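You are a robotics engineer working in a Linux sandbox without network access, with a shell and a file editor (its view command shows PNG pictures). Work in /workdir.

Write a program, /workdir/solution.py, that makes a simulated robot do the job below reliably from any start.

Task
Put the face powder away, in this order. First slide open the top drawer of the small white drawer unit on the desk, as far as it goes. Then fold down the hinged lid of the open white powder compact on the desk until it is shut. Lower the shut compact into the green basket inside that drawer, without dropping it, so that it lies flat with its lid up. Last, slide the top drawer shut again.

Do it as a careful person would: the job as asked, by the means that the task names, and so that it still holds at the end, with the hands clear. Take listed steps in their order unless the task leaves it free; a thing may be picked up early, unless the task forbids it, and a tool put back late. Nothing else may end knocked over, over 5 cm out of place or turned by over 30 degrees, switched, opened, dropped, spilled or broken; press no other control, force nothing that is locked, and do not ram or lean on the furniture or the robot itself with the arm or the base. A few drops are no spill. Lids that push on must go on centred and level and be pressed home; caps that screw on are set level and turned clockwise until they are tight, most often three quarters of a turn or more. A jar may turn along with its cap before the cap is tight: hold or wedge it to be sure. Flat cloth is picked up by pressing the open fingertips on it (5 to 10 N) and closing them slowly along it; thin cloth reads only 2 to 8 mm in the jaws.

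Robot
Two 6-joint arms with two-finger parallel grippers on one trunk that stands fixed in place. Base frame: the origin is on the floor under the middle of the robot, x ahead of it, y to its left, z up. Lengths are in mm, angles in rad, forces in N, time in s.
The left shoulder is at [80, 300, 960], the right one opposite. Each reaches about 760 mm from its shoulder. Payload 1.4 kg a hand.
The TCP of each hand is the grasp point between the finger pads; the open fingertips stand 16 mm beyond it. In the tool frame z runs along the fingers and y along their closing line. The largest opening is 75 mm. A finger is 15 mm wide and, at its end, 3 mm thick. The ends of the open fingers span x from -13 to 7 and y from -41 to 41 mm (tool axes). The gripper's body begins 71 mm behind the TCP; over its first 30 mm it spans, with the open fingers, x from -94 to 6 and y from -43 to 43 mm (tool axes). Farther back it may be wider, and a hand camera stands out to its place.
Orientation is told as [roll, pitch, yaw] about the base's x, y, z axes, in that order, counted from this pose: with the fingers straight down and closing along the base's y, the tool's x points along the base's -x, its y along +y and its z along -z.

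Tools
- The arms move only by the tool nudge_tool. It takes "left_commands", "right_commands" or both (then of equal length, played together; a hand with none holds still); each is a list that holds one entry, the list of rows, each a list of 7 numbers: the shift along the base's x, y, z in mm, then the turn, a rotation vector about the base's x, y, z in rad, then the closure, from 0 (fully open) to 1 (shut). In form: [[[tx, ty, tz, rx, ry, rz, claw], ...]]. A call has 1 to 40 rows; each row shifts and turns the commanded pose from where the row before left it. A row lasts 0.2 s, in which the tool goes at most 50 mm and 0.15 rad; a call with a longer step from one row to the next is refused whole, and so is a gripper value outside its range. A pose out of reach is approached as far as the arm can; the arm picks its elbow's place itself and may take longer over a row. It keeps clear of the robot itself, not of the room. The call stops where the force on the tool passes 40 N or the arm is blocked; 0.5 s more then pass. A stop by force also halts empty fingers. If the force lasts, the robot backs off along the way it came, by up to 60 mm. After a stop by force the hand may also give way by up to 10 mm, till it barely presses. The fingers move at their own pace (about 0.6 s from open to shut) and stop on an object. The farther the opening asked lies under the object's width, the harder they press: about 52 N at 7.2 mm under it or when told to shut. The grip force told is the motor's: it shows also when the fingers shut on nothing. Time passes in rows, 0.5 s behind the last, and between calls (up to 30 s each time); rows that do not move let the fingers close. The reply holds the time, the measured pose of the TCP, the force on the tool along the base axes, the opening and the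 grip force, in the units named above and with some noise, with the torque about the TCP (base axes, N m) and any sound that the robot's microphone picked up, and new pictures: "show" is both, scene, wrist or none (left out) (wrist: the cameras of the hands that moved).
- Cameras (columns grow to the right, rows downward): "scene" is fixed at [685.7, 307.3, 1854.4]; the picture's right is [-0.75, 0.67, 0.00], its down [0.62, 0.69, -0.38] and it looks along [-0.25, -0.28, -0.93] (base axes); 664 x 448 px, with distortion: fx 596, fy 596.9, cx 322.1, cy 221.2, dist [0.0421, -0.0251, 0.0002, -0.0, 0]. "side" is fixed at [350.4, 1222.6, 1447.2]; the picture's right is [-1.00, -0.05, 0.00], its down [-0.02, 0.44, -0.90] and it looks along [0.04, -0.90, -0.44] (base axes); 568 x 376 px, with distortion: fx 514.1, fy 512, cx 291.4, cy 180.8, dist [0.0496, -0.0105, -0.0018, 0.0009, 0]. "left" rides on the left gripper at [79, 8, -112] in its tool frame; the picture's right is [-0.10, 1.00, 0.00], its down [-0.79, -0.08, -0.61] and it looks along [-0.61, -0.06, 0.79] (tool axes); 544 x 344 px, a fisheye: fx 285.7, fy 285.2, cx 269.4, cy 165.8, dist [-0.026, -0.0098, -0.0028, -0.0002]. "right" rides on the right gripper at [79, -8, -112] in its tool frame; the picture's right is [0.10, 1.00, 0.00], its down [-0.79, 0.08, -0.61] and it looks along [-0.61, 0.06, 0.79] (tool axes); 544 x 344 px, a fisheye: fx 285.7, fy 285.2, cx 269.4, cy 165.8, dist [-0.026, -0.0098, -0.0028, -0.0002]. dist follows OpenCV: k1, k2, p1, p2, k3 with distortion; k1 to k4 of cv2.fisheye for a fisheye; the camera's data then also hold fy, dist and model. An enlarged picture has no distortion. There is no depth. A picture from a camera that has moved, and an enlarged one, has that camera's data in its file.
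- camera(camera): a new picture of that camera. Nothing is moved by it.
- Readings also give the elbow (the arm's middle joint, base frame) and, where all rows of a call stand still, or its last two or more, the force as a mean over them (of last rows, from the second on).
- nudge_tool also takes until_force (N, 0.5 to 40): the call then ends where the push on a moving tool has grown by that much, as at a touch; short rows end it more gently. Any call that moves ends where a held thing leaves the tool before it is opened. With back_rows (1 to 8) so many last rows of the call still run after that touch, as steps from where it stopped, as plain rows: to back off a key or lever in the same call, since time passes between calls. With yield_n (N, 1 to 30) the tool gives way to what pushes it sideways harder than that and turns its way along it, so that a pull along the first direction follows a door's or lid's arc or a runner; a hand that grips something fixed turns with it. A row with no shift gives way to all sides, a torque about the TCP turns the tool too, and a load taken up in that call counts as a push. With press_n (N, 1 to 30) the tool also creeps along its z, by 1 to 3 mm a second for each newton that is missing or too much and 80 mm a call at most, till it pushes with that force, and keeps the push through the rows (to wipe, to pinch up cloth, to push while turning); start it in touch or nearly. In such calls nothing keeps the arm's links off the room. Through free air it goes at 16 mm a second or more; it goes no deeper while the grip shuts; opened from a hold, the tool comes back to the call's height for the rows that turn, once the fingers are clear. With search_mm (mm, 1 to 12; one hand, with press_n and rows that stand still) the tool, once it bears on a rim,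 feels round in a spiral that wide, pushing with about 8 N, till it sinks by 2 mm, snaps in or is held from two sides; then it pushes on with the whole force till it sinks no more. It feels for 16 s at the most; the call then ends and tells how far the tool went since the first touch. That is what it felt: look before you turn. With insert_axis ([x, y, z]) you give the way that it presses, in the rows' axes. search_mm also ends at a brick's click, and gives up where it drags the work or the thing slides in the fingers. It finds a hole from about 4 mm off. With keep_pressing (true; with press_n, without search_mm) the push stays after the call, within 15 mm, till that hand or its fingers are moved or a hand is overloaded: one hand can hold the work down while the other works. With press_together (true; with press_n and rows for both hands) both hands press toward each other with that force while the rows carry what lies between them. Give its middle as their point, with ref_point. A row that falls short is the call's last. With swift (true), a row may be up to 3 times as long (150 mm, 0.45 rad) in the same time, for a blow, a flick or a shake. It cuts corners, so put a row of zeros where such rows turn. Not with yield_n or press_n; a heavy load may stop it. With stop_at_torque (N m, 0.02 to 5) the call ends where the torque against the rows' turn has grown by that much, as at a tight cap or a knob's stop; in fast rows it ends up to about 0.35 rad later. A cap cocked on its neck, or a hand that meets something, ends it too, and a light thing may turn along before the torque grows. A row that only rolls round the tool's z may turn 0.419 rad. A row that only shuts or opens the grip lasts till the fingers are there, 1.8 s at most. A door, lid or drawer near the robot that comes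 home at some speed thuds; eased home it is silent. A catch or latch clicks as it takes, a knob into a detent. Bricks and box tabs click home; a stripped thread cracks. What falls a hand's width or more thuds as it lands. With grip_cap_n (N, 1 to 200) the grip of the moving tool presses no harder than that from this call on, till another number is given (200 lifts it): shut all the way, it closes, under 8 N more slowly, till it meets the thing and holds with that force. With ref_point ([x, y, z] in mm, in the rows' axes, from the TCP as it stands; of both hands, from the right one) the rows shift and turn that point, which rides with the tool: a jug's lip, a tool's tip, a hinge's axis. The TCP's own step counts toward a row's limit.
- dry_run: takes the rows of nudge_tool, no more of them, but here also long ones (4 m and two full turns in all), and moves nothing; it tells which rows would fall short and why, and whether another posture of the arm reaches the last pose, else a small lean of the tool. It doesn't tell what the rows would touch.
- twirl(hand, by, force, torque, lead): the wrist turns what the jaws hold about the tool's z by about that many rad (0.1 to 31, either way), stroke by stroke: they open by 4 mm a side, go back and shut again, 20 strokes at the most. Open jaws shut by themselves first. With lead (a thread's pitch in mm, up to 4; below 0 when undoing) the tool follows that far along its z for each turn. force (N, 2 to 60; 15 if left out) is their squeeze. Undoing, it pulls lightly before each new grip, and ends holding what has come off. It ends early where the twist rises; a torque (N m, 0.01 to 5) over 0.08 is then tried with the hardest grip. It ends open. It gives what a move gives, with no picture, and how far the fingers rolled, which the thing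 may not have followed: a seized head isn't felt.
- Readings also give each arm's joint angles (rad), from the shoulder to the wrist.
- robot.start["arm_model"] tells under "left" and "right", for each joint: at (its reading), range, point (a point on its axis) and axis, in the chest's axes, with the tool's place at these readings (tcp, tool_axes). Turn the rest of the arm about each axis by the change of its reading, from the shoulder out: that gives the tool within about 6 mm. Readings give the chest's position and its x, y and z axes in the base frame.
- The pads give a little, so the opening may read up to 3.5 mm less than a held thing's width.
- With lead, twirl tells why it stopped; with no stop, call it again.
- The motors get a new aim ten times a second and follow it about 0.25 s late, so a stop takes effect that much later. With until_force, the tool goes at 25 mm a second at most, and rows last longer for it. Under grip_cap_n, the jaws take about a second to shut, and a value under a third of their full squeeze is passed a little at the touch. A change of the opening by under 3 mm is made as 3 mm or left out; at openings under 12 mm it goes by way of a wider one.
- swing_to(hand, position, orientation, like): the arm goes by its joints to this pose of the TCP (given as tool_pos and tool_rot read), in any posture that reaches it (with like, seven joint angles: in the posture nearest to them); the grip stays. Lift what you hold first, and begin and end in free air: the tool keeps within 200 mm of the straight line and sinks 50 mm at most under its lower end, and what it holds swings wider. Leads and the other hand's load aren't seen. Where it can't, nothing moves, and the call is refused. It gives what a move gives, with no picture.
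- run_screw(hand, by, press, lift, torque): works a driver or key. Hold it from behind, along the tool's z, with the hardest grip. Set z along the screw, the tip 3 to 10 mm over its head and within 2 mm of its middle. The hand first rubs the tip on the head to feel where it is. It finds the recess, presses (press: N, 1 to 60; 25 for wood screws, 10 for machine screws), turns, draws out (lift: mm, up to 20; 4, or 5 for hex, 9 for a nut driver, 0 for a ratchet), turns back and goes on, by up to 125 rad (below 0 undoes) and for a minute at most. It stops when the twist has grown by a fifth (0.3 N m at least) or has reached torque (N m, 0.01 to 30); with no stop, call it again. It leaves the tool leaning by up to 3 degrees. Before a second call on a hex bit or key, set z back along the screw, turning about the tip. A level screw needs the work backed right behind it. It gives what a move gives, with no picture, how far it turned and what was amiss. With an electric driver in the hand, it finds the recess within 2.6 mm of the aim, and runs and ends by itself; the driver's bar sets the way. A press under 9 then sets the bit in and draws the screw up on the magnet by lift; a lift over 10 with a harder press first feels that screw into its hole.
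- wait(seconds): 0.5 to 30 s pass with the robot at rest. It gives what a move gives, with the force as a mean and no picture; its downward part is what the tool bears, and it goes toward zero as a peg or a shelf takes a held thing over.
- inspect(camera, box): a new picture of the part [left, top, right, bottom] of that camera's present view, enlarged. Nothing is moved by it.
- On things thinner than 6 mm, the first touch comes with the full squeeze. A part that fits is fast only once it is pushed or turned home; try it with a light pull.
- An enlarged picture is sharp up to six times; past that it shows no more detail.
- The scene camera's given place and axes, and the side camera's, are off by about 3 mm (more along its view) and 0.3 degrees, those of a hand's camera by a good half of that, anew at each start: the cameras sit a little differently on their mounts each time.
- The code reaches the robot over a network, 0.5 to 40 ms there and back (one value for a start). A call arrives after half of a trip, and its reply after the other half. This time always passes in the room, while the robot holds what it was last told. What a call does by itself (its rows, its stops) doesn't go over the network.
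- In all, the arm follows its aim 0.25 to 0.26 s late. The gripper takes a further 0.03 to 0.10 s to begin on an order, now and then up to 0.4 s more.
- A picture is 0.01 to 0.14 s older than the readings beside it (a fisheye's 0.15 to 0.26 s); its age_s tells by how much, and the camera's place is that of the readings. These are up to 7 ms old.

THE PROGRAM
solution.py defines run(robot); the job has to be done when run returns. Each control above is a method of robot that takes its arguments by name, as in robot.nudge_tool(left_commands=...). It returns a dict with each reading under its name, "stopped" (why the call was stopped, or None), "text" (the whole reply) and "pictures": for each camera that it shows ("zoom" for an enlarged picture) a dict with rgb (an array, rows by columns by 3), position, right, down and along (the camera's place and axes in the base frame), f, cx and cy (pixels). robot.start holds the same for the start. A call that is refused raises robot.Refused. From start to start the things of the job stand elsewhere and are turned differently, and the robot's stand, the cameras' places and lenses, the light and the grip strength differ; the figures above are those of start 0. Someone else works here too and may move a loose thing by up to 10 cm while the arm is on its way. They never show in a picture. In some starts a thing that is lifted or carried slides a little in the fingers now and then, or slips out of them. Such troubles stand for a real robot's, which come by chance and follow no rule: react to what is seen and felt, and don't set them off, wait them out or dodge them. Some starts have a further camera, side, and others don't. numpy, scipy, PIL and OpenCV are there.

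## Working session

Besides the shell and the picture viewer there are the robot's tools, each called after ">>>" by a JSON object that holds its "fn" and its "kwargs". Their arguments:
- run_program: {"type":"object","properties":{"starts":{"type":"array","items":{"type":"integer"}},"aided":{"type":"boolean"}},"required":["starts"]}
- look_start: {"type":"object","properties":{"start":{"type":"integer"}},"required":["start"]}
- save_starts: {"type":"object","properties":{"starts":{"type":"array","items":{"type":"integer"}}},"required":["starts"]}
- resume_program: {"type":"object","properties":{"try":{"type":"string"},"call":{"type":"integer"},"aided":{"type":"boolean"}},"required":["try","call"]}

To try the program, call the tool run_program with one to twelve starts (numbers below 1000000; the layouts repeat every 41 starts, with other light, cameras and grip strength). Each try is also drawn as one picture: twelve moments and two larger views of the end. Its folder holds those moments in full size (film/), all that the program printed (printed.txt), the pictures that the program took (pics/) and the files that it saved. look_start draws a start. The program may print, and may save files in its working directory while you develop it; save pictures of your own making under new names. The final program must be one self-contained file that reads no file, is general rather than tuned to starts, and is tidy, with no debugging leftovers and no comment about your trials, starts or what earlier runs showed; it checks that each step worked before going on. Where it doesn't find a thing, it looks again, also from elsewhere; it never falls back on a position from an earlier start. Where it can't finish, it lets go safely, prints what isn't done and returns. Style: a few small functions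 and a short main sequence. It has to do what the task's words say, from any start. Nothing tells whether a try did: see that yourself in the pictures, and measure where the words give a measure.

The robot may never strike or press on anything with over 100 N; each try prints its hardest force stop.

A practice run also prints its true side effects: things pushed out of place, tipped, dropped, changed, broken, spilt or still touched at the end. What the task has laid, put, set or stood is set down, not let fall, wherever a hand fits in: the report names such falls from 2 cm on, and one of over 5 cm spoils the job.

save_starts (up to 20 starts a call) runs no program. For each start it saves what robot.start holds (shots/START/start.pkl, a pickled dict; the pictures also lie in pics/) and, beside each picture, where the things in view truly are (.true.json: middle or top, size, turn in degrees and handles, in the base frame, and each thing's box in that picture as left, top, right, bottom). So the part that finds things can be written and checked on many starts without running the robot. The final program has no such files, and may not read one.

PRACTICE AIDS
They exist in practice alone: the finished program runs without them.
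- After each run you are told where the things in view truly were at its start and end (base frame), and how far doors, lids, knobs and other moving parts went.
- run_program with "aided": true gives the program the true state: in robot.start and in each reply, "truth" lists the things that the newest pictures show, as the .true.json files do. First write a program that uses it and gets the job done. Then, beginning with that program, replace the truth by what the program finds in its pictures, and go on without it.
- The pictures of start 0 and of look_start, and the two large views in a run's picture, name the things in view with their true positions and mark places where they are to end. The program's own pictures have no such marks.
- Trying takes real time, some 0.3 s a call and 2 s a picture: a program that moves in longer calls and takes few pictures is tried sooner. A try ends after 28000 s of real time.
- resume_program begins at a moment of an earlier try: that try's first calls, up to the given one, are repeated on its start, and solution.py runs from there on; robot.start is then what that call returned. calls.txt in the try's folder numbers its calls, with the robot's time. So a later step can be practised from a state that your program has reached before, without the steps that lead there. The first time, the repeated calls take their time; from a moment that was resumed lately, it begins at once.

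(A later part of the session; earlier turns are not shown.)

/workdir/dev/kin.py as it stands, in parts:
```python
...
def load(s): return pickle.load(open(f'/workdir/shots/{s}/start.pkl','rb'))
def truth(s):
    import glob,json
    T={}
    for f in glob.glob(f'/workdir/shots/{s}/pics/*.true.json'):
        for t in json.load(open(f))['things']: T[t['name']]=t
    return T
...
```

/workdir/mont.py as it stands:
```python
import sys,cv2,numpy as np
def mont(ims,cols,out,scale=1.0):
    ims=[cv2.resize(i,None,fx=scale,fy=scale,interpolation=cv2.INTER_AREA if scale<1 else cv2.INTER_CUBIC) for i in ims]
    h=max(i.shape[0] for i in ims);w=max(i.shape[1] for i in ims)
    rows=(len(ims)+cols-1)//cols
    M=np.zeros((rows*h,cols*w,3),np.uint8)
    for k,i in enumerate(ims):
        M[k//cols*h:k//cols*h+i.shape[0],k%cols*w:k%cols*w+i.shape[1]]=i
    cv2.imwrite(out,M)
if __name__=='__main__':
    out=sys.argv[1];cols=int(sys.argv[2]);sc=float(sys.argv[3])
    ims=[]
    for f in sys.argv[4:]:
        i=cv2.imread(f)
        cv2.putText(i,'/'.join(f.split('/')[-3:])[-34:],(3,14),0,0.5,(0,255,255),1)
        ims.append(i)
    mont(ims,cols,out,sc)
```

```bash
cd /workdir; python3 mont.py /tmp/m.png 3 1 runs/005_start0/pics/{007_right,013_right,019_right,022_right,027_right,044_right,045_side,046_scene,047_zoom}.png; cat runs/005_start0/solution.py; cat runs/005_start0/printed.txt | cut -c1-220
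```

```text
import sys; sys.path.insert(0,'/workdir/dev')
from mot import *
def run(robot):
  try:
    L=Hand(robot,'left');Rh=Hand(robot,'right')
    h=np.array(tr(robot.start,'face drawer')['handles'][0])
    ax=np.array([-1,1,0])/2**.5
    L.move([300,450,1000],tag='up')
    Rh.move([420,-260,1000],tag='r1')
    G=lean_R(rad(-12),rad(90),rad(90))
    Rh.move([520,-200,980],lean_R(rad(5),rad(60),rad(45)),tag='r2')
    Rh.move(h+ax*150,G,tag='look',fix=1)
    Rh.pic()
    keep('z',robot.inspect(camera='right',box=[150,40,400,250]))
    Rh.move(h+ax*50,G,tag='look',fix=2,claw=0.4)
    Rh.pic()
    zoom(robot,'side',robot.start['pictures']['side'],h,50)
    zoom(robot,'scene',robot.start['pictures']['scene'],h,55)
    for i in range(3):
        Rh.shift(-ax*15,step=5,tag='in')
    Rh.pic()
    Rh.shift(-ax*30,step=3,tag='touch',until_force=10)
    Rh.pic()
    zoom(robot,'side',robot.start['pictures']['side'],h,50)
    zoom(robot,'scene',robot.start['pictures']['scene'],h,55)
    Rh.shift(ax*4,tag='back')
    Rh.shift(claw=1,n=3,tag='shut')
    Rh.pic()
    for i in range(6):
        Rh.shift(ax*50,step=12,tag='pull'); print(tr(Rh.r,'face drawer'))
    for i in range(4):
        Rh.shift(ax*12,step=4,tag='pull'); print(tr(Rh.r,'face drawer'))
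    Rh.shift(-ax*15,step=5,tag='relax')
    Rh.shift(claw=0.4,n=2,tag='open')
    Rh.shift(ax*40,step=20,tag='away')
    Rh.pic();Rh.pic('side');Rh.pic('scene')
    zoom(robot,'side',robot.start['pictures']['side'],h+ax*200,100)
    zoom(robot,'scene',robot.start['pictures']['scene'],h+ax*200,130)
  finally:
    dump()
up      t=1.8 p=[299.7 451.5 996.9] err=[-0.3  1.5 -3.1] rerr=[0.  0.8 0.2] F=[-0.3 -0.8 -2.7] gap=74.9 g=0.1 
r1      t=3.1 p=[ 429.  -260.5  998.3] err=[ 9.  -0.5 -1.7] rerr=[ 0.4 -2.4  0.1] F=[ 5.9 -1.2  2.5] gap=74.9 g=0.0 
r2      t=5.8 p=[ 511.9 -201.1  976.8] err=[-8.1 -1.1 -3.2] rerr=[0.3 2.8 1.3] F=[4.2 0.  0.8] gap=74.9 g=0.0 
look    t=8.1 p=[556.6   9.6 961.2] err=[ 0.7 -0.5  7.2] rerr=[-0.3 -0.5 -0.4] F=[-5.8 -5.2  3.9] gap=74.9 g=0.1 
look    t=8.8 p=[556.6   9.6 955. ] err=[ 0.7 -0.5  1. ] rerr=[ 0.  -0.3 -0.3] F=[-3.1 -2.2  3.2] gap=74.9 g=0.0 
look    t=9.9 p=[623.3 -57.1 956.4] err=[-3.3  3.5  2.4] rerr=[ 0.4 -0.8 -0.2] F=[-6.1 -1.9  2.3] gap=45.0 g=0.0 
look    t=10.7 p=[625.9 -58.8 949.7] err=[-0.7  1.8 -4.3] rerr=[-0.1  0.7  0.3] F=[-4.6 -1.2  1.4] gap=45.0 g=0.1 
look    t=11.5 p=[627.5 -62.4 951.1] err=[ 0.9 -1.8 -2.9] rerr=[-0.2  0.4 -0.1] F=[-0.7  1.  -0.4] gap=45.0 g=0.0 
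in      t=12.6 p=[637.8 -73.1 958.5] err=[ 0.5 -1.8  4.5] rerr=[ 0.3 -0.5 -0.1] F=[-4.2 -1.4  2.3] gap=45.0 g=0.2 
in      t=13.7 p=[648.1 -82.1 959.6] err=[ 0.2 -0.2  5.6] rerr=[ 0.3 -0.5 -0.1] F=[-4.5 -1.1  2.5] gap=45.0 g=0.1 
in      t=14.8 p=[657.4 -93.3 958.9] err=[-1.1 -0.8  4.9] rerr=[ 0.3 -0.5 -0.1] F=[-5.6 -1.7  1.8] gap=45.0 g=0.0 
touch   t=17.0 p=[ 667.6 -100.9  960.3] err=[-12.1  12.8   6.3] rerr=[ 0.3 -0.7  0.3] F=[ 1.   0.6 -1.5] gap=45.0 g=0.0 stopped in row 8 (right hand): the force on the tool changed by as much as was asked; the commanded 
back    t=17.8 p=[665.5 -99.8 956.3] err=[-11.3  11.    2.3] rerr=[ 0.1 -0.2  0.3] F=[ 5.2  2.3 -1.1] gap=45.0 g=0.2 
shut    t=19.3 p=[665.8 -99.6 969.7] err=[-11.   11.2  15.7] rerr=[ 1.  -2.   0.4] F=[3.  1.9 0.8] gap=6.5 g=52.0  left_mean force: [0.02, -0.19, -0.06] right_mean force: [3.19, 1.34, 0.26]
pull    t=20.8 p=[636.9 -69.8 969.8] err=[-4.6  5.7 15.8] rerr=[ 1.4 -2.3  0.2] F=[9.6 1.4 0.1] gap=6.5 g=52.5 
{'name': 'face drawer', 'centre': [787.0, -222.0, 939.0], 'handles': [[634.0, -69.0, 954.0]], 'moves': 'slides', 'axis': [-0.71, 0.71, 0.0], 'now': 39.1, 'shut_open': [0.0, 320.0]}
pull    t=22.3 p=[603.3 -36.5 969. ] err=[-2.8  3.6 15. ] rerr=[ 1.8 -2.2 -0.1] F=[7.3 0.2 0.6] gap=6.5 g=51.4 
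{'name': 'face drawer', 'centre': [754.0, -188.0, 939.0], 'handles': [[601.0, -35.0, 954.0]], 'moves': 'slides', 'axis': [-0.71, 0.71, 0.0], 'now': 86.1, 'shut_open': [0.0, 320.0]}
pull    t=23.9 p=[569.1  -2.3 968.5] err=[-1.7  2.5 14.5] rerr=[ 2.1 -2.1 -0.4] F=[11.3  2.8  0.2] gap=6.5 g=51.6 
{'name': 'face drawer', 'centre': [720.0, -155.0, 939.0], 'handles': [[567.0, -1.0, 954.0]], 'moves': 'slides', 'axis': [-0.71, 0.71, 0.0], 'now': 134.0, 'shut_open': [0.0, 320.0]}
pull    t=25.4 p=[535.4  31.2 967.6] err=[-0.   0.6 13.6] rerr=[ 2.3 -1.7 -1.1] F=[ 6.8 -0.9  1.7] gap=6.5 g=51.5 
{'name': 'face drawer', 'centre': [687.0, -121.0, 939.0], 'handles': [[534.0, 32.0, 954.0]], 'moves': 'slides', 'axis': [-0.71, 0.71, 0.0], 'now': 180.8, 'shut_open': [0.0, 320.0]}
pull    t=26.9 p=[498.8  67.4 967.1] err=[-1.3  1.5 13.1] rerr=[ 2.3 -1.4 -0.2] F=[ 6.1 -2.2  1.4] gap=6.5 g=52.0 
{'name': 'face drawer', 'centre': [651.0, -85.0, 939.0], 'handles': [[498.0, 68.0, 954.0]], 'moves': 'slides', 'axis': [-0.71, 0.71, 0.0], 'now': 232.2, 'shut_open': [0.0, 320.0]}
pull    t=28.4 p=[464.8 101.1 966.3] err=[ 0.1 -0.2 12.3] rerr=[ 2.2 -1.3 -1.1] F=[ 4.3 -4.7  1.7] gap=6.5 g=51.8 
{'name': 'face drawer', 'centre': [617.0, -51.0, 939.0], 'handles': [[464.0, 102.0, 954.0]], 'moves': 'slides', 'axis': [-0.71, 0.71, 0.0], 'now': 280.2, 'shut_open': [0.0, 320.0]}
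pull    t=29.7 p=[456.8 109.5 966.6] err=[ 0.6 -0.3 12.6] rerr=[ 2.2 -1.3 -1.5] F=[ 5.8 -1.5  1.2] gap=6.5 g=52.1 
{'name': 'face drawer', 'centre': [609.0, -43.0, 939.0], 'handles': [[456.0, 110.0, 954.0]], 'moves': 'slides', 'axis': [-0.71, 0.71, 0.0], 'now': 291.3, 'shut_open': [0.0, 320.0]}
pull    t=30.8 p=[449.8 116.4 966.4] err=[ 2.1 -1.9 12.4] rerr=[ 2.2 -1.2 -1.5] F=[ 3.9 -5.5  0.7] gap=6.5 g=52.0 
{'name': 'face drawer', 'centre': [602.0, -36.0, 939.0], 'handles': [[449.0, 117.0, 954.0]], 'moves': 'slides', 'axis': [-0.71, 0.71, 0.0], 'now': 301.3, 'shut_open': [0.0, 320.0]}
pull    t=31.9 p=[441.7 124.2 966.2] err=[ 2.4 -2.5 12.2] rerr=[ 2.2 -1.2 -1.6] F=[ 3.9 -5.3  2.2] gap=6.5 g=51.5 
{'name': 'face drawer', 'centre': [594.0, -28.0, 939.0], 'handles': [[441.0, 125.0, 954.0]], 'moves': 'slides', 'axis': [-0.71, 0.71, 0.0], 'now': 312.3, 'shut_open': [0.0, 320.0]}
pull    t=33.0 p=[435.9 129.9 966.2] err=[ 5.1 -5.3 12.2] rerr=[ 2.2 -1.1 -2.2] F=[ 4.3 -6.1  2.1] gap=6.5 g=51.6 
{'name': 'face drawer', 'centre': [589.0, -23.0, 939.0], 'handles': [[436.0, 130.0, 954.0]], 'moves': 'slides', 'axis': [-0.71, 0.71, 0.0], 'now': 320.0, 'shut_open': [0.0, 320.0]}
relax   t=34.2 p=[437.2 129.1 966.7] err=[-4.2  4.5 12.7] rerr=[ 2.3 -1.4 -1.8] F=[4.6 4.9 0.7] gap=6.5 g=51.4 
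open    t=35.3 p=[432.2 134.3 965.4] err=[-9.2  9.7 11.4] rerr=[ 1.5 -1.3 -0.6] F=[1.1 2.2 0.3] gap=44.7 g=0.0  left_mean force: [-0.05, -0.3, -0.21] right_mean force: [2.01, 2.34, 0.69]
away    t=36.3 p=[402.9 162.8 959.1] err=[-10.2   9.9   5.1] rerr=[ 0.2 -0.5  0.3] F=[ 0.3  0.9 -1.3] gap=44.7 g=0.0 
```

View /tmp/m.png

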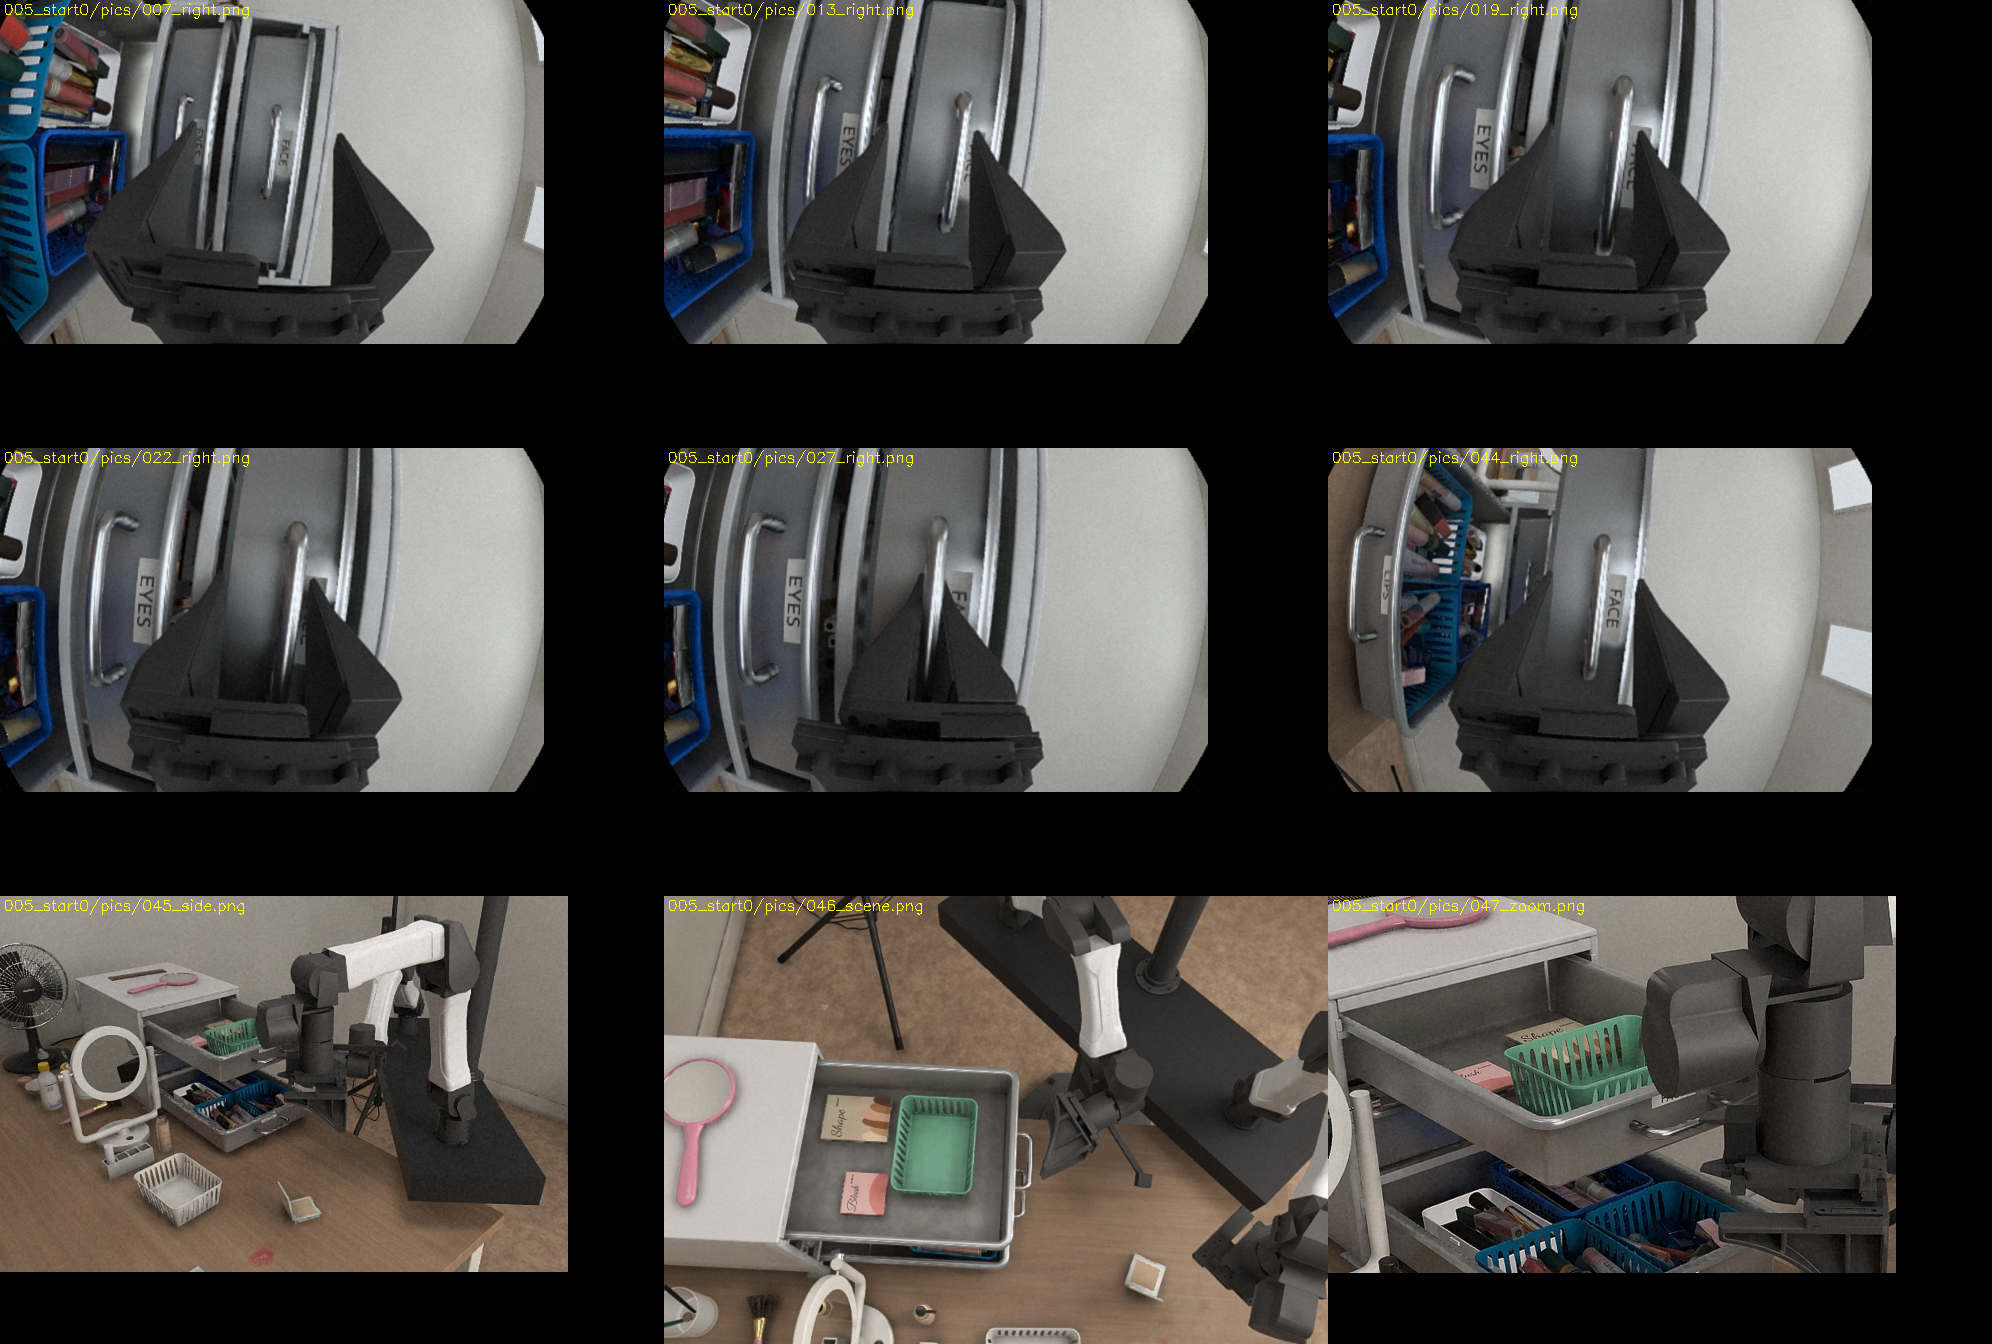

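```bash
cd /workdir; python3 - <<'E'
import sys; sys.path.insert(0,'dev')
from kin import *
np.set_printoptions(precision=3,suppress=True)
S=load(0)
for h in('left','right'):
    m=S['arm_model'][h]
    for k,v in m.items(): print(h,k,np.array(v).round(3).tolist())
L=pickle.load(open('runs/005_start0/log.pkl','rb'))
for t,r in L:
    if t=='touch': print(r['text']); print(r.keys())
L=pickle.load(open('runs/009_start0/log.pkl','rb'))
for t,r in L:
    if 'heard' in r: print(r['text'])
E
cat runs/008_start0/solution.py; cut -c1-200 runs/008_start0/printed.txt | tail -40
```

```text
left at [0.002, 0.464, 0.0, 1.627, 1.045, 1.564, -0.005]
left range [[-2.583, 3.019], [-1.536, 2.059], [0.0, 0.0], [0.035, 3.054], [-1.536, 1.536], [0.035, 3.107], [-2.059, 2.059]]
left point [[60.0, 300.0, -40.9], [80.0, 299.9, 0.0], [80.0, 299.9, 0.0], [198.1, 299.6, 236.1], [440.5, 299.1, 166.4], [480.4, 299.0, 92.6], [441.1, 298.8, 57.1]]
left axis [[0.0, 0.0, -1.0], [0.002, 1.0, 0.0], [0.0, 0.0, 0.0], [0.002, 1.0, 0.0], [0.002, 1.0, 0.0], [1.0, -0.002, 0.005], [-0.005, 0.007, 1.0]]
import sys; sys.path.insert(0,'/workdir/dev')
from mot import *
Z=np.array([0,0,1.])
def unit(v): return v/np.linalg.norm(v)
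def st(robot,cam='side'):
    r=robot.camera(camera=cam)
    c=tr(r,'setting powder compact');l=tr(r,'setting powder compact lid')
    print('   ',c and (c['centre'],c['yaw'],c['tilt']),l and l['now'])
    return r
def state(r):
    c=np.array(tr(r,'setting powder compact')['centre']); piv=np.array(tr(r,'setting powder compact lid')['pivot'])
    return c,piv,unit((c-piv)*[1,1,0])
def run(robot):
  try:
    L=Hand(robot,'left');Rh=Hand(robot,'right',0.4)
    Rh.shift([0,0,100],tag='up')
    Rh.move([450,-150,1080],lean_R(rad(20),rad(60),rad(45)),tag='r2')
    Rh.move([350,-300,980],lean_R(0,rad(10)),tag='r2')
    r=st(robot); side=r['pictures']['side']
    c,piv,f=state(r); a=np.cross(Z,f)
    def lidframe(f,phi):
        up=f*np.cos(phi)+Z*np.sin(phi); a=np.cross(Z,f); return np.c_[a,np.cross(up,a),up]
    M=lidframe(f,rad(100))
    z=lean_R(rad(15),rad(10))[:,2]; y=unit(M[:,1]-z*(z@M[:,1]))
    G=np.c_[np.cross(y,z),y,z]
    if G[:,0]@[-1,-.3,0]<0: G=G*[-1,-1,1]
    p=piv+M[:,2]*52
    L.move(p-z*70,G,claw=0.35,fix=1,tag='over');L.pic()
    L.move(p,G,fix=1,step=15,tag='down');L.pic()
    zoom(robot,'side',side,c+[0,0,40],60)
    L.shift(claw=1,n=3,grip_cap_n=20,tag='grip');st(robot);L.pic()
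    zoom(robot,'side',side,c+[0,0,40],60)
    p,G=L.pose()
    n=G[:,1]*np.sign(G[:,1]@M[:,1]); a=unit(a-n*(a@n)); M=np.c_[a,n,np.cross(a,n)]
    rel=M.T@G; off=np.array([0,0,52.])
    f2=np.array([0,1.,0]) if rel[0,0]<0 else np.array([0,-1.,0])
    f2=-f2
    piv2=np.array([410,350,728.])-30*f2
    M2=lidframe(f2,rad(95)); print(M2@rel)
    L.move(piv2+M2@off+[0,0,8],M2@rel,step=20,tag='turn');st(robot)
    for phi in (80,65,50,40):
        M2=lidframe(f2,rad(phi)); L.move(piv2+M2@off-[0,0,2],M2@rel,step=10,tag='fold');st(robot)
    L.pic();zoom(robot,'side',side,piv2+[0,0,40],60)
    L.shift(claw=0.8,n=2,tag='open');st(robot)
    L.shift(M2[:,2]*50,step=20,tag='out');r=st(robot)
    c,piv,f=state(r)
    L.move(piv+f*42+[0,0,90],lean_R(rad(10),rad(20)),claw=1,fix=1,tag='over');L.pic()
    for i in range(3):
        L.shift([0,0,-18],step=6,tag='press');st(robot)
    L.shift([0,0,-45],until_force=10,step=3,tag='press');st(robot)
    zoom(robot,'side',side,c+[0,0,30],50)
    L.shift([0,0,-20],step=4,tag='more');st(robot)
    L.shift([0,0,90],tag='up');st(robot)
    zoom(robot,'side',side,c+[0,0,10],40)
    L.shift([0,0,20],claw=0,n=3,tag='up');L.pic()
    keep('z',robot.inspect(camera='left',box=[150,20,400,230]))
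  finally:
    dump()
r2      t=42.2 p=[ 349.8 -296.3  982. ] err=[-0.2  3.7  2. ] rerr=[-0.1 -0.3  0.2] F=[-1.6  0.9  0. ] gap=44.7 g=0.1 
    ([366.0, 386.0, 724.0], -66.0, 0) 100.0
over    t=44.8 p=[389.3 399.7 852.1] err=[-1.3  1.3  4. ] rerr=[-0.1 -0.5  0.7] F=[-1.2  0.4  3.4] gap=48.9 g=0.0 
over    t=45.5 p=[387.9 397.  845.2] err=[-2.7 -1.4 -2.9] rerr=[-0.2  0.8 -0.2] F=[-2.  -0.3  0.4] gap=48.9 g=0.0 
down    t=47.0 p=[407.5 401.9 782.5] err=[5.2 0.3 3.3] rerr=[ 0.4 -0.6 -0.7] F=[-1.4 -0.2  2.8] gap=48.9 g=0.0 
down    t=47.7 p=[402.8 401.4 779.6] err=[ 0.5 -0.2  0.4] rerr=[ 0.1 -0.3  0. ] F=[ 0.1 -0.9  2.1] gap=48.9 g=0.1 
grip    t=51.8 p=[400.5 401.1 778.5] err=[-1.8 -0.5 -0.7] rerr=[0.2 0.5 0.1] F=[0.8 0.2 2.5] gap=3.1 g=21.7  left_mean force: [-0.37, -0.25, 1.91] right_mean force: [-1.73, 0.76, -0.25]
    ([394.0, 352.0, 724.0], -67.0, 1) 79.8
[[-1.  -0.   0. ]
 [-0.   1.  -0.1]
 [-0.  -0.1 -1. ]]
turn    t=54.4 p=[408.4 383.8 785. ] err=[-1.6 -0.7 -2.8] rerr=[ 0.6 -0.2 -0.3] F=[-7.3 -2.2  0.9] gap=3.1 g=22.1 
    ([450.0, 346.0, 737.0], -1.0, 13) 79.8
fold    t=55.5 p=[411.8 371.8 779. ] err=[1.8 0.8 1.8] rerr=[-1.2 -0.1  0.4] F=[0.9 0.5 0.2] gap=3.1 g=22.3 
    ([453.0, 348.0, 725.0], 0.0, 1) 79.9
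fold    t=56.6 p=[409.9 357.  773.5] err=[-0.1 -1.   0.4] rerr=[ 0.  -0.5 -0.1] F=[-1.3  0.4  3.4] gap=3.1 g=22.7 
    ([453.0, 347.0, 725.0], -1.0, 1) 64.3
fold    t=57.7 p=[408.6 347.7 765.3] err=[-1.4  1.1 -0.5] rerr=[-0.2  0.1 -0. ] F=[-0.8 -0.2  1.1] gap=3.1 g=23.1 
    ([453.0, 349.0, 725.0], -1.0, 1) 48.9
fold    t=58.7 p=[409.7 340.6 758.4] err=[-0.3  0.4 -1. ] rerr=[-0.1 -0.2  0.6] F=[-5.2  4.2  2.9] gap=3.1 g=22.7 
    ([455.0, 349.0, 725.0], -1.0, 1) 38.9
open    t=60.2 p=[410.  341.3 758.8] err=[ 0.   1.1 -0.6] rerr=[-0.2 -0.2  0.7] F=[-0.2 -0.1 -0.2] gap=15.1 g=0.1  left_mean force: [0.29, -0.1, 0.04] right_mean force: [-1.71, 0.49, -0.27]
    ([455.0, 348.0, 724.0], -1.0, 0) 38.9
out     t=61.4 p=[404.3 321.6 784.1] err=[-5.7 19.7 -7.5] rerr=[1.4 1.5 3.1] F=[-6.   9.3  0.7] gap=15.1 g=0.1  the left forearm leant on something, up to 13 N: 
    ([455.0, 348.0, 724.0], -1.0, 0) 38.9
over    t=63.5 p=[460.2 316.5 819.8] err=[  5.2 -19.5   1.8] rerr=[ 0.2 -2.3 -0.8] F=[ 7.6 -1.  -1.8] gap=0.0 g=9.1  the left forearm leant on something, up to 7 N: 
over    t=64.2 p=[453.2 335.2 818.9] err=[-1.8 -0.8  0.9] rerr=[ 0.1 -0.7 -0.1] F=[-0.6 -0.2 -1.5] gap=0.0 g=8.7 
press   t=65.3 p=[457.5 336.3 807.7] err=[2.5 0.3 7.7] rerr=[ 0.2 -1.3  0. ] F=[0.1 0.4 2.5] gap=0.0 g=9.0 
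    ([455.0, 348.0, 724.0], -1.0, 0) 38.9
press   t=66.5 p=[458.  335.7 789.9] err=[ 3.  -0.3  7.9] rerr=[ 0.2 -1.4  0. ] F=[ 0.  -0.7  2. ] gap=0.0 g=8.7 
    ([455.0, 348.0, 724.0], -1.0, 0) 38.9
press   t=67.6 p=[459.1 336.2 773.9] err=[4.1 0.2 9.9] rerr=[ 0.3 -1.6  0. ] F=[0.  0.9 1.7] gap=0.0 g=9.2 
    ([455.0, 350.0, 724.0], -1.0, 0) 27.0
press   t=70.6 p=[463.9 336.1 753.1] err=[ 8.9  0.1 34.1] rerr=[ 0.3 -2.4 -0.1] F=[-0.1  0.1  2.4] gap=0.0 g=8.8 stopped in row 12 (left hand): the force on the tool changed by as much as was asked; t
    ([459.0, 351.0, 724.0], -1.0, 0) 4.3
more    t=72.1 p=[471.7 337.5 750.6] err=[16.7  1.5 51.6] rerr=[ 0.5 -4.2 -0. ] F=[-7.3 -0.9 11.7] gap=0.0 g=8.7 
    ([467.0, 351.0, 724.0], -1.0, 0) 3.1
up      t=73.3 p=[460.  335.  815.4] err=[ 5.  -1.  26.4] rerr=[ 0.3 -1.5 -0.2] F=[ 0.7  0.3 -2. ] gap=0.0 g=8.9 
    ([466.0, 351.0, 724.0], -1.0, 0) 4.4
up      t=74.4 p=[457.8 335.3 833.1] err=[ 2.8 -0.7 24.1] rerr=[ 0.2 -1.  -0.1] F=[-0.4  0.1 -2.6] gap=74.6 g=0.0 Traceback (most recent call last):
  File "<stdin>", line 7, in <module>
numpy._core._exceptions._UFuncOutputCastingError: Cannot cast ufunc 'multiply' output from dtype('float64') to dtype('bool') with casting rule 'same_kind'
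```

```bash
cd /workdir; python3 - <<'E'
import sys; sys.path.insert(0,'dev')
from kin import *
S=load(0)
m=S['arm_model']['left']
for k,v in m.items():
    if k not in ('at','range','point','axis'): print(k,v)
L=pickle.load(open('runs/005_start0/log.pkl','rb'))
for t,r in L:
    if t=='touch': print(r['stopped']); print(list(r.keys()))
L=pickle.load(open('runs/009_start0/log.pkl','rb'))
for t,r in L:
    if 'heard' in r: print(r['heard'])
E
cut -c1-170 runs/009_start0/printed.txt | head -24
```

```text
slides [False, False, False, False, False, False, False]
tcp [397.8, 298.2, -74.1]
tool_axes [[-1.0, 0.0071, -0.0054], [0.0072, 1.0, -0.0069], [0.0054, -0.0069, -1.0]]
stopped in row 8 (right hand): the force on the tool changed by as much as was asked; the commanded pose now lies on the row's line, as far along as the tool got
['stopped', 'text', 'clock', 'left_tool_pos', 'left_tool_rot', 'left_force', 'left_torque', 'left_finger_gap', 'left_grasp_force', 'left_joint angles', 'left_elbow', 'right_tool_pos', 'right_tool_rot', 'right_force', 'right_torque', 'right_finger_gap', 'right_grasp_force', 'right_joint angles', 'right_elbow', "right joints allow a turn about the tool's z of", 'chest position', 'chest axes', 'stopped in row 8 (right hand)', 'truth', 'pictures']
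click
    ([466.0, 351.0, 724.0], -1.0, 0) 4.4
over    t=75.3 p=[469.1 336.1 789.9] err=[ 3.7  3.1 11.9] rerr=[ 0.5 -1.4  0.4] F=[-7.6 -1.   0.6] gap=0.0 g=37.7 
over    t=76.0 p=[465.8 333.1 778.8] err=[0.4 0.1 0.8] rerr=[-0.2 -0.   0. ] F=[-3.4 -0.7  0.8] gap=0.0 g=37.8 
press   t=79.2 p=[468.2 332.6 752.9] err=[ 2.8 -0.4 19.9] rerr=[-0.2 -0.1 -0. ] F=[ 0.3  0.8 -0.5] gap=0.0 g=37.8 stopped in row 13 (left hand): the force on the tool cha
    ([466.0, 351.0, 724.0], -1.0, 0) 4.4
more    t=80.1 p=[470.1 333.4 752.2] err=[ 4.7  0.4 29.2] rerr=[-0.1 -0.6 -0. ] F=[-0.2 -0.1  3.7] gap=0.0 g=37.5 
    ([467.0, 351.0, 724.0], -1.0, 0) 4.2
more    t=81.1 p=[470.  333.1 750.5] err=[ 4.6  0.1 37.5] rerr=[-0.1 -0.6 -0. ] F=[-2.5  0.1 10.3] gap=0.0 g=37.6 
    ([467.0, 351.0, 724.0], -1.0, 0) 3.4
more    t=82.0 p=[470.2 332.7 747.2] err=[ 4.8 -0.3 44.2] rerr=[-0.1 -0.5 -0. ] F=[-2.1 -0.2 12.1] gap=0.0 g=37.3  heard: click
    ([467.0, 351.0, 724.0], -1.0, 0) -0.0
up      t=83.2 p=[468.2 334.1 837.3] err=[ 2.8  1.1 14.3] rerr=[-0.2  0.1 -0. ] F=[ 3.9  0.9 -2. ] gap=0.0 g=37.9 
    ([467.0, 351.0, 724.0], -1.0, 0) -0.0
pre     t=84.5 p=[441.2 348.6 800. ] err=[-0.8 -2.4  1. ] rerr=[-0.   0.8  0.2] F=[ 4.5 -0.1 -1.3] gap=74.9 g=0.2 
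pre     t=85.2 p=[442.7 351.3 799.7] err=[0.7 0.3 0.7] rerr=[ 0.2 -0.3 -0.1] F=[ 3.1 -0.4 -1. ] gap=74.9 g=0.0 
pre     t=86.1 p=[453.5 351.6 761.3] err=[-3.5  0.6  2.3] rerr=[ 0.1 -0.4 -0.1] F=[-4.1 -1.6  2.6] gap=74.9 g=0.0 
pre     t=86.8 p=[460.8 351.4 759.6] err=[3.8 0.4 0.6] rerr=[-0.1 -0.6 -0.1] F=[-4.2 -0.8  2.1] gap=74.9 g=0.1 
    ([467.0, 351.0, 724.0], -1.0, 0) -0.0
touch   t=89.6 p=[460.1 351.4 737.7] err=[ 3.1  0.4 18.7] rerr=[-0.2 -0.1  0. ] F=[-0.8  0.7  0.7] gap=74.9 g=0.0 stopped in row 11 (left hand): the force on the tool cha
grip    t=90.7 p=[459.8 351.  737.8] err=[ 2.8  0.  14.8] rerr=[-0.2 -0.1 -0. ] F=[0.2 1.4 0.5] gap=59.5 g=24.2 
    ([467.0, 351.0, 724.0], 0.0, 0) 0.0
lift    t=92.0 p=[456.4 350.9 793.6] err=[-0.6 -0.1 10.6] rerr=[-0.4  0.7 -0. ] F=[ 0.7  0.  -2.7] gap=59.3 g=25.4 
    ([463.0, 350.0, 779.0], 0.0, 1) 0.0
```

```bash
cd /workdir; cp solution.py dev/old_exp.py
cat > dev/p1_base.py <<'E'
"""Put the powder compact away: open the top drawer, shut the compact, lay it in the green basket, shut the drawer.

Things are found by drawing a model of them and matching it with the hand cameras' pictures.
Lengths are in mm, angles in rad, and all places are in the robot's base frame.
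"""
from collections import namedtuple

import cv2
import numpy as np
from numpy.linalg import norm
from scipy.optimize import least_squares
from scipy.spatial.transform import Rotation

X, Y, Z = np.eye(3)
DOWN = np.diag([-1.0, 1.0, -1.0])
DEG = np.pi / 180
DESK = 720.0
HANDLE = DESK + 234         # height of the top drawer's handle
FLOOR = HANDLE - 32         # height of the basket's floor in that drawer

# shape is the lid's angle for the compact, and how far it stands out for the drawer.
Thing = namedtuple("Thing", "at yaw shape axes score")


class Failed(Exception):
    """A step cannot be finished."""


# ---------------------------------------------------------------- geometry

def unit(vector):
    return vector / (norm(vector, axis=-1, keepdims=True) + 1e-9)


def dot(a, b):
    return np.sum(a * b, axis=-1)


def turn(angle, axis):
    return Rotation.from_rotvec(np.multiply.outer(angle, axis)).as_matrix()


def heading(yaw):
    return turn(yaw, Z)[..., 0]


def bearing(vector):
    return np.arctan2(vector[..., 1], vector[..., 0])


def wrap(angle, period=2 * np.pi):
    return (angle + period / 2) % period - period / 2


def leaning(yaw, lean, roll=0.0):
    """Tool axes with the fingers swung from straight down toward the heading yaw."""
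    return turn(yaw, Z) @ turn(-lean, Y) @ DOWN @ turn(roll, Z)


def grid(*values):
    """Every combination of the values, as one flat array for each."""
    return [axis.ravel() for axis in np.meshgrid(*values, indexing="ij")]


def box(low, high):
    """The faces of a box (top, bottom, front, back, left, right), each anticlockwise from outside."""
    corners = np.column_stack(grid(*zip(low, high))).astype(float)
    return corners[[[1, 5, 7, 3], [0, 2, 6, 4], [4, 6, 7, 5], [0, 1, 3, 2], [2, 3, 7, 6], [0, 4, 5, 1]]]


def outside(points, low, high):
    """Signed distance of points from a box."""
    beyond = np.maximum(np.subtract(low, points), points - high)
    return norm(np.maximum(beyond, 0), axis=-1) + np.minimum(beyond.max(-1), 0)


def finger(side, gap):
    """Points on the edges of one finger, in tool axes."""
    z = np.linspace(-58, 16, 9)
    front = np.interp(z, [-58, -35, -15, 0, 16], [-94, -55, -33, -22, -13])
    thick = np.interp(z, [-58, -35, -15, 0, 16], [27, 18, 10, 6, 3])
    return np.vstack([np.column_stack([7 + (front - 7) * share, side * (gap / 2 + thick * layer), z])
                      for share in (0, 0.5, 1) for layer in (0, 1)])


# ---------------------------------------------------------------- the hands

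class Hand:
    """One arm: its latest readings and its moves."""

    def __init__(self, robot, name):
        self.robot, self.name, self.claw, self.heard = robot, name, 0.0, ""
        self.base = np.add(robot.start["chest position"], [60, 300 if name == "left" else -300, 0])
        self.read(robot.start)

    def read(self, reply):
        self.at = np.array(reply[self.name + "_tool_pos"])
        self.axes = Rotation.from_euler("xyz", reply[self.name + "_tool_rot"]).as_matrix() @ DOWN
        self.gap = reply[self.name + "_finger_gap"]
        self.stopped = reply["stopped"]
        self.heard += reply.get("heard", "")
        return reply

    def nudge(self, shift=0 * Z, spin=0 * Z, gap=None, pace=35, **options):
        """Shift and turn the commanded pose, at most pace mm a row."""
        if gap is not None:
            self.claw = 1 - gap / 75
        count = int(np.clip(np.ceil(max(norm(shift) / pace, norm(spin) / min(pace / 200, 0.13))), 1, 40))
        row = [float(value) for value in (*shift / count, *spin / count, self.claw)]
        return self.read(self.robot.nudge_tool(**{self.name + "_commands": [[row] * count]}, **options))

    def go(self, at, axes=None, within=None, **options):
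        """Move to a pose; the soft joints need corrections to come within a few mm of it."""
        axes = self.axes if axes is None else axes
        for _ in range(4):
            self.nudge(at - self.at, Rotation.from_matrix(axes @ self.axes.T).as_rotvec(), **options)
            if self.stopped or within is None or norm(at - self.at) < within:
                break

    def grip(self, force):
        """Shut the fingers and tell the width of what they hold."""
        self.nudge(gap=0, grip_cap_n=force)
        self.nudge()
        return self.gap

    def bearing_to(self, place):
        return bearing(place - self.base)
E
cat > dev/wrap.py <<'E'
import pickle, numpy as np, sys
np.set_printoptions(precision=1,suppress=True,linewidth=170)
class Logged:
    def __init__(s,robot):
        s.r=robot; s.start=robot.start; s.Refused=robot.Refused; s.log=[('start',{},robot.start)]; s.truth={}; s.n=0
        s.note(robot.start)
    def note(s,r):
        for t in r.get('truth',[]): s.truth[t['name']]=t
    def brief(s,r):
        T={t['name']:t for t in r.get('truth',[])}; o=''
        if 'face drawer' in T: o+=f" D{T['face drawer']['now']:.0f}"
        c=T.get('setting powder compact')
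        if c: o+=f" C{[int(v) for v in c['centre']]} y{c['yaw']-90:.0f} t{c['tilt']}"
        c=T.get('setting powder compact lid')
        if c: o+=f" L{c['now']:.0f}"
        c=T.get('green basket')
        if c: o+=f" B{[int(v) for v in c['centre'][:2]]} y{c['yaw']:.0f}"
        return o
    def __getattr__(s,name):
        def call(**k):
            f=sys._getframe(1); names=[]
            while f and f.f_code.co_name!='run': names.append(f.f_code.co_name); f=f.f_back
            tag='/'.join(n for n in names[::-1] if n not in('nudge','__init__'))
            r=getattr(s.r,name)(**k); s.n+=1
            s.log.append((tag,k,r)); s.note(r)
            line=f"{s.n:3d} {tag[-34:]:34s}"
            for h in('left','right'):
                if h+'_commands' in k:
                    d=np.sum(k[h+'_commands'][0],0)
                    line+=f" t{r['clock']:.0f} {h[0]} d={d[:3].round().astype(int).tolist()} p={np.round(r[h+'_tool_pos']).astype(int).tolist()} F={np.round(r[h+'_force']).astype(int).tolist()} gap={r[h+'_finger_gap']}"
            ex=[f'{a}: {str(v)[:50]}' for a,v in r.items() if not any(w in a for w in ('_tool_','_force','_torque','_gap','_joint','_elbow','chest','allow','truth','pictures','text','clock','stopped','taken',' force'))]
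            print(line,(r['stopped'] or '')[:70],*ex,s.brief(r) if r.get('pictures') else '')
            return r
        return call
    def dump(s):
        pickle.dump([(t,k,{a:b for a,b in r.items() if a!='text'}) for t,k,r in s.log],open('log.pkl','wb'))
E
cat > solution.py <<'E'
import sys; sys.path.insert(0,'/workdir/dev')
from p1_base import *
from wrap import Logged
def run(robot):
    robot=Logged(robot)
    try:
        L,R=Hand(robot,'left'),Hand(robot,'right')
        look=lambda h: h.nudge(show='wrist')
        h=np.array(robot.truth['face drawer']['handles'][0]); out=heading(135*DEG)
        L.go(np.array([300,450,1000.]))
        R.go(np.array([400,-250,1010.]),leaning(5*DEG,40*DEG,20*DEG))
        G=leaning(-12*DEG,90*DEG,90*DEG)
        R.go(np.array([480,-10,975.]),G); look(R)
        R.go(h+110*out,G); look(R)
        R.go(h+45*out,G,within=4); look(R)
        R.go(h-6*out+5*Z,G,pace=12)
        R.grip(200)
        R.nudge(out*300,pace=14);R.nudge(out*45,pace=6);R.nudge(-out*15)
        R.nudge(gap=50);R.nudge(out*45);look(R)
        R.go(R.at+[0,-60,110],leaning(10*DEG,60*DEG,60*DEG))
        R.go(np.array([350,-300,1020.]),leaning(0,10*DEG),gap=75)
        L.go(np.array([290,270,1020.]),leaning(0,0)); look(L)
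        c=np.array(robot.truth['setting powder compact']['centre']) if 'setting powder compact' in robot.truth else np.array([350,300,0.])
        a=L.bearing_to(c)
        L.go(c*[1,1,0]-heading(a)*30+[0,0,1010],leaning(a,0)); look(L)
        L.go(np.array([400,250,1070.]),leaning(-20*DEG,15*DEG))
        L.go(h+out*290+[0,0,120],leaning(-35*DEG,15*DEG)); look(L)
        g=np.array(robot.truth['green basket']['centre'])
        L.go(g*[1,1,0]+out*15+[0,0,1030],leaning(-40*DEG,35*DEG),gap=60); look(L)
    finally:
        robot.dump()
E
```

```text
(no output)
```

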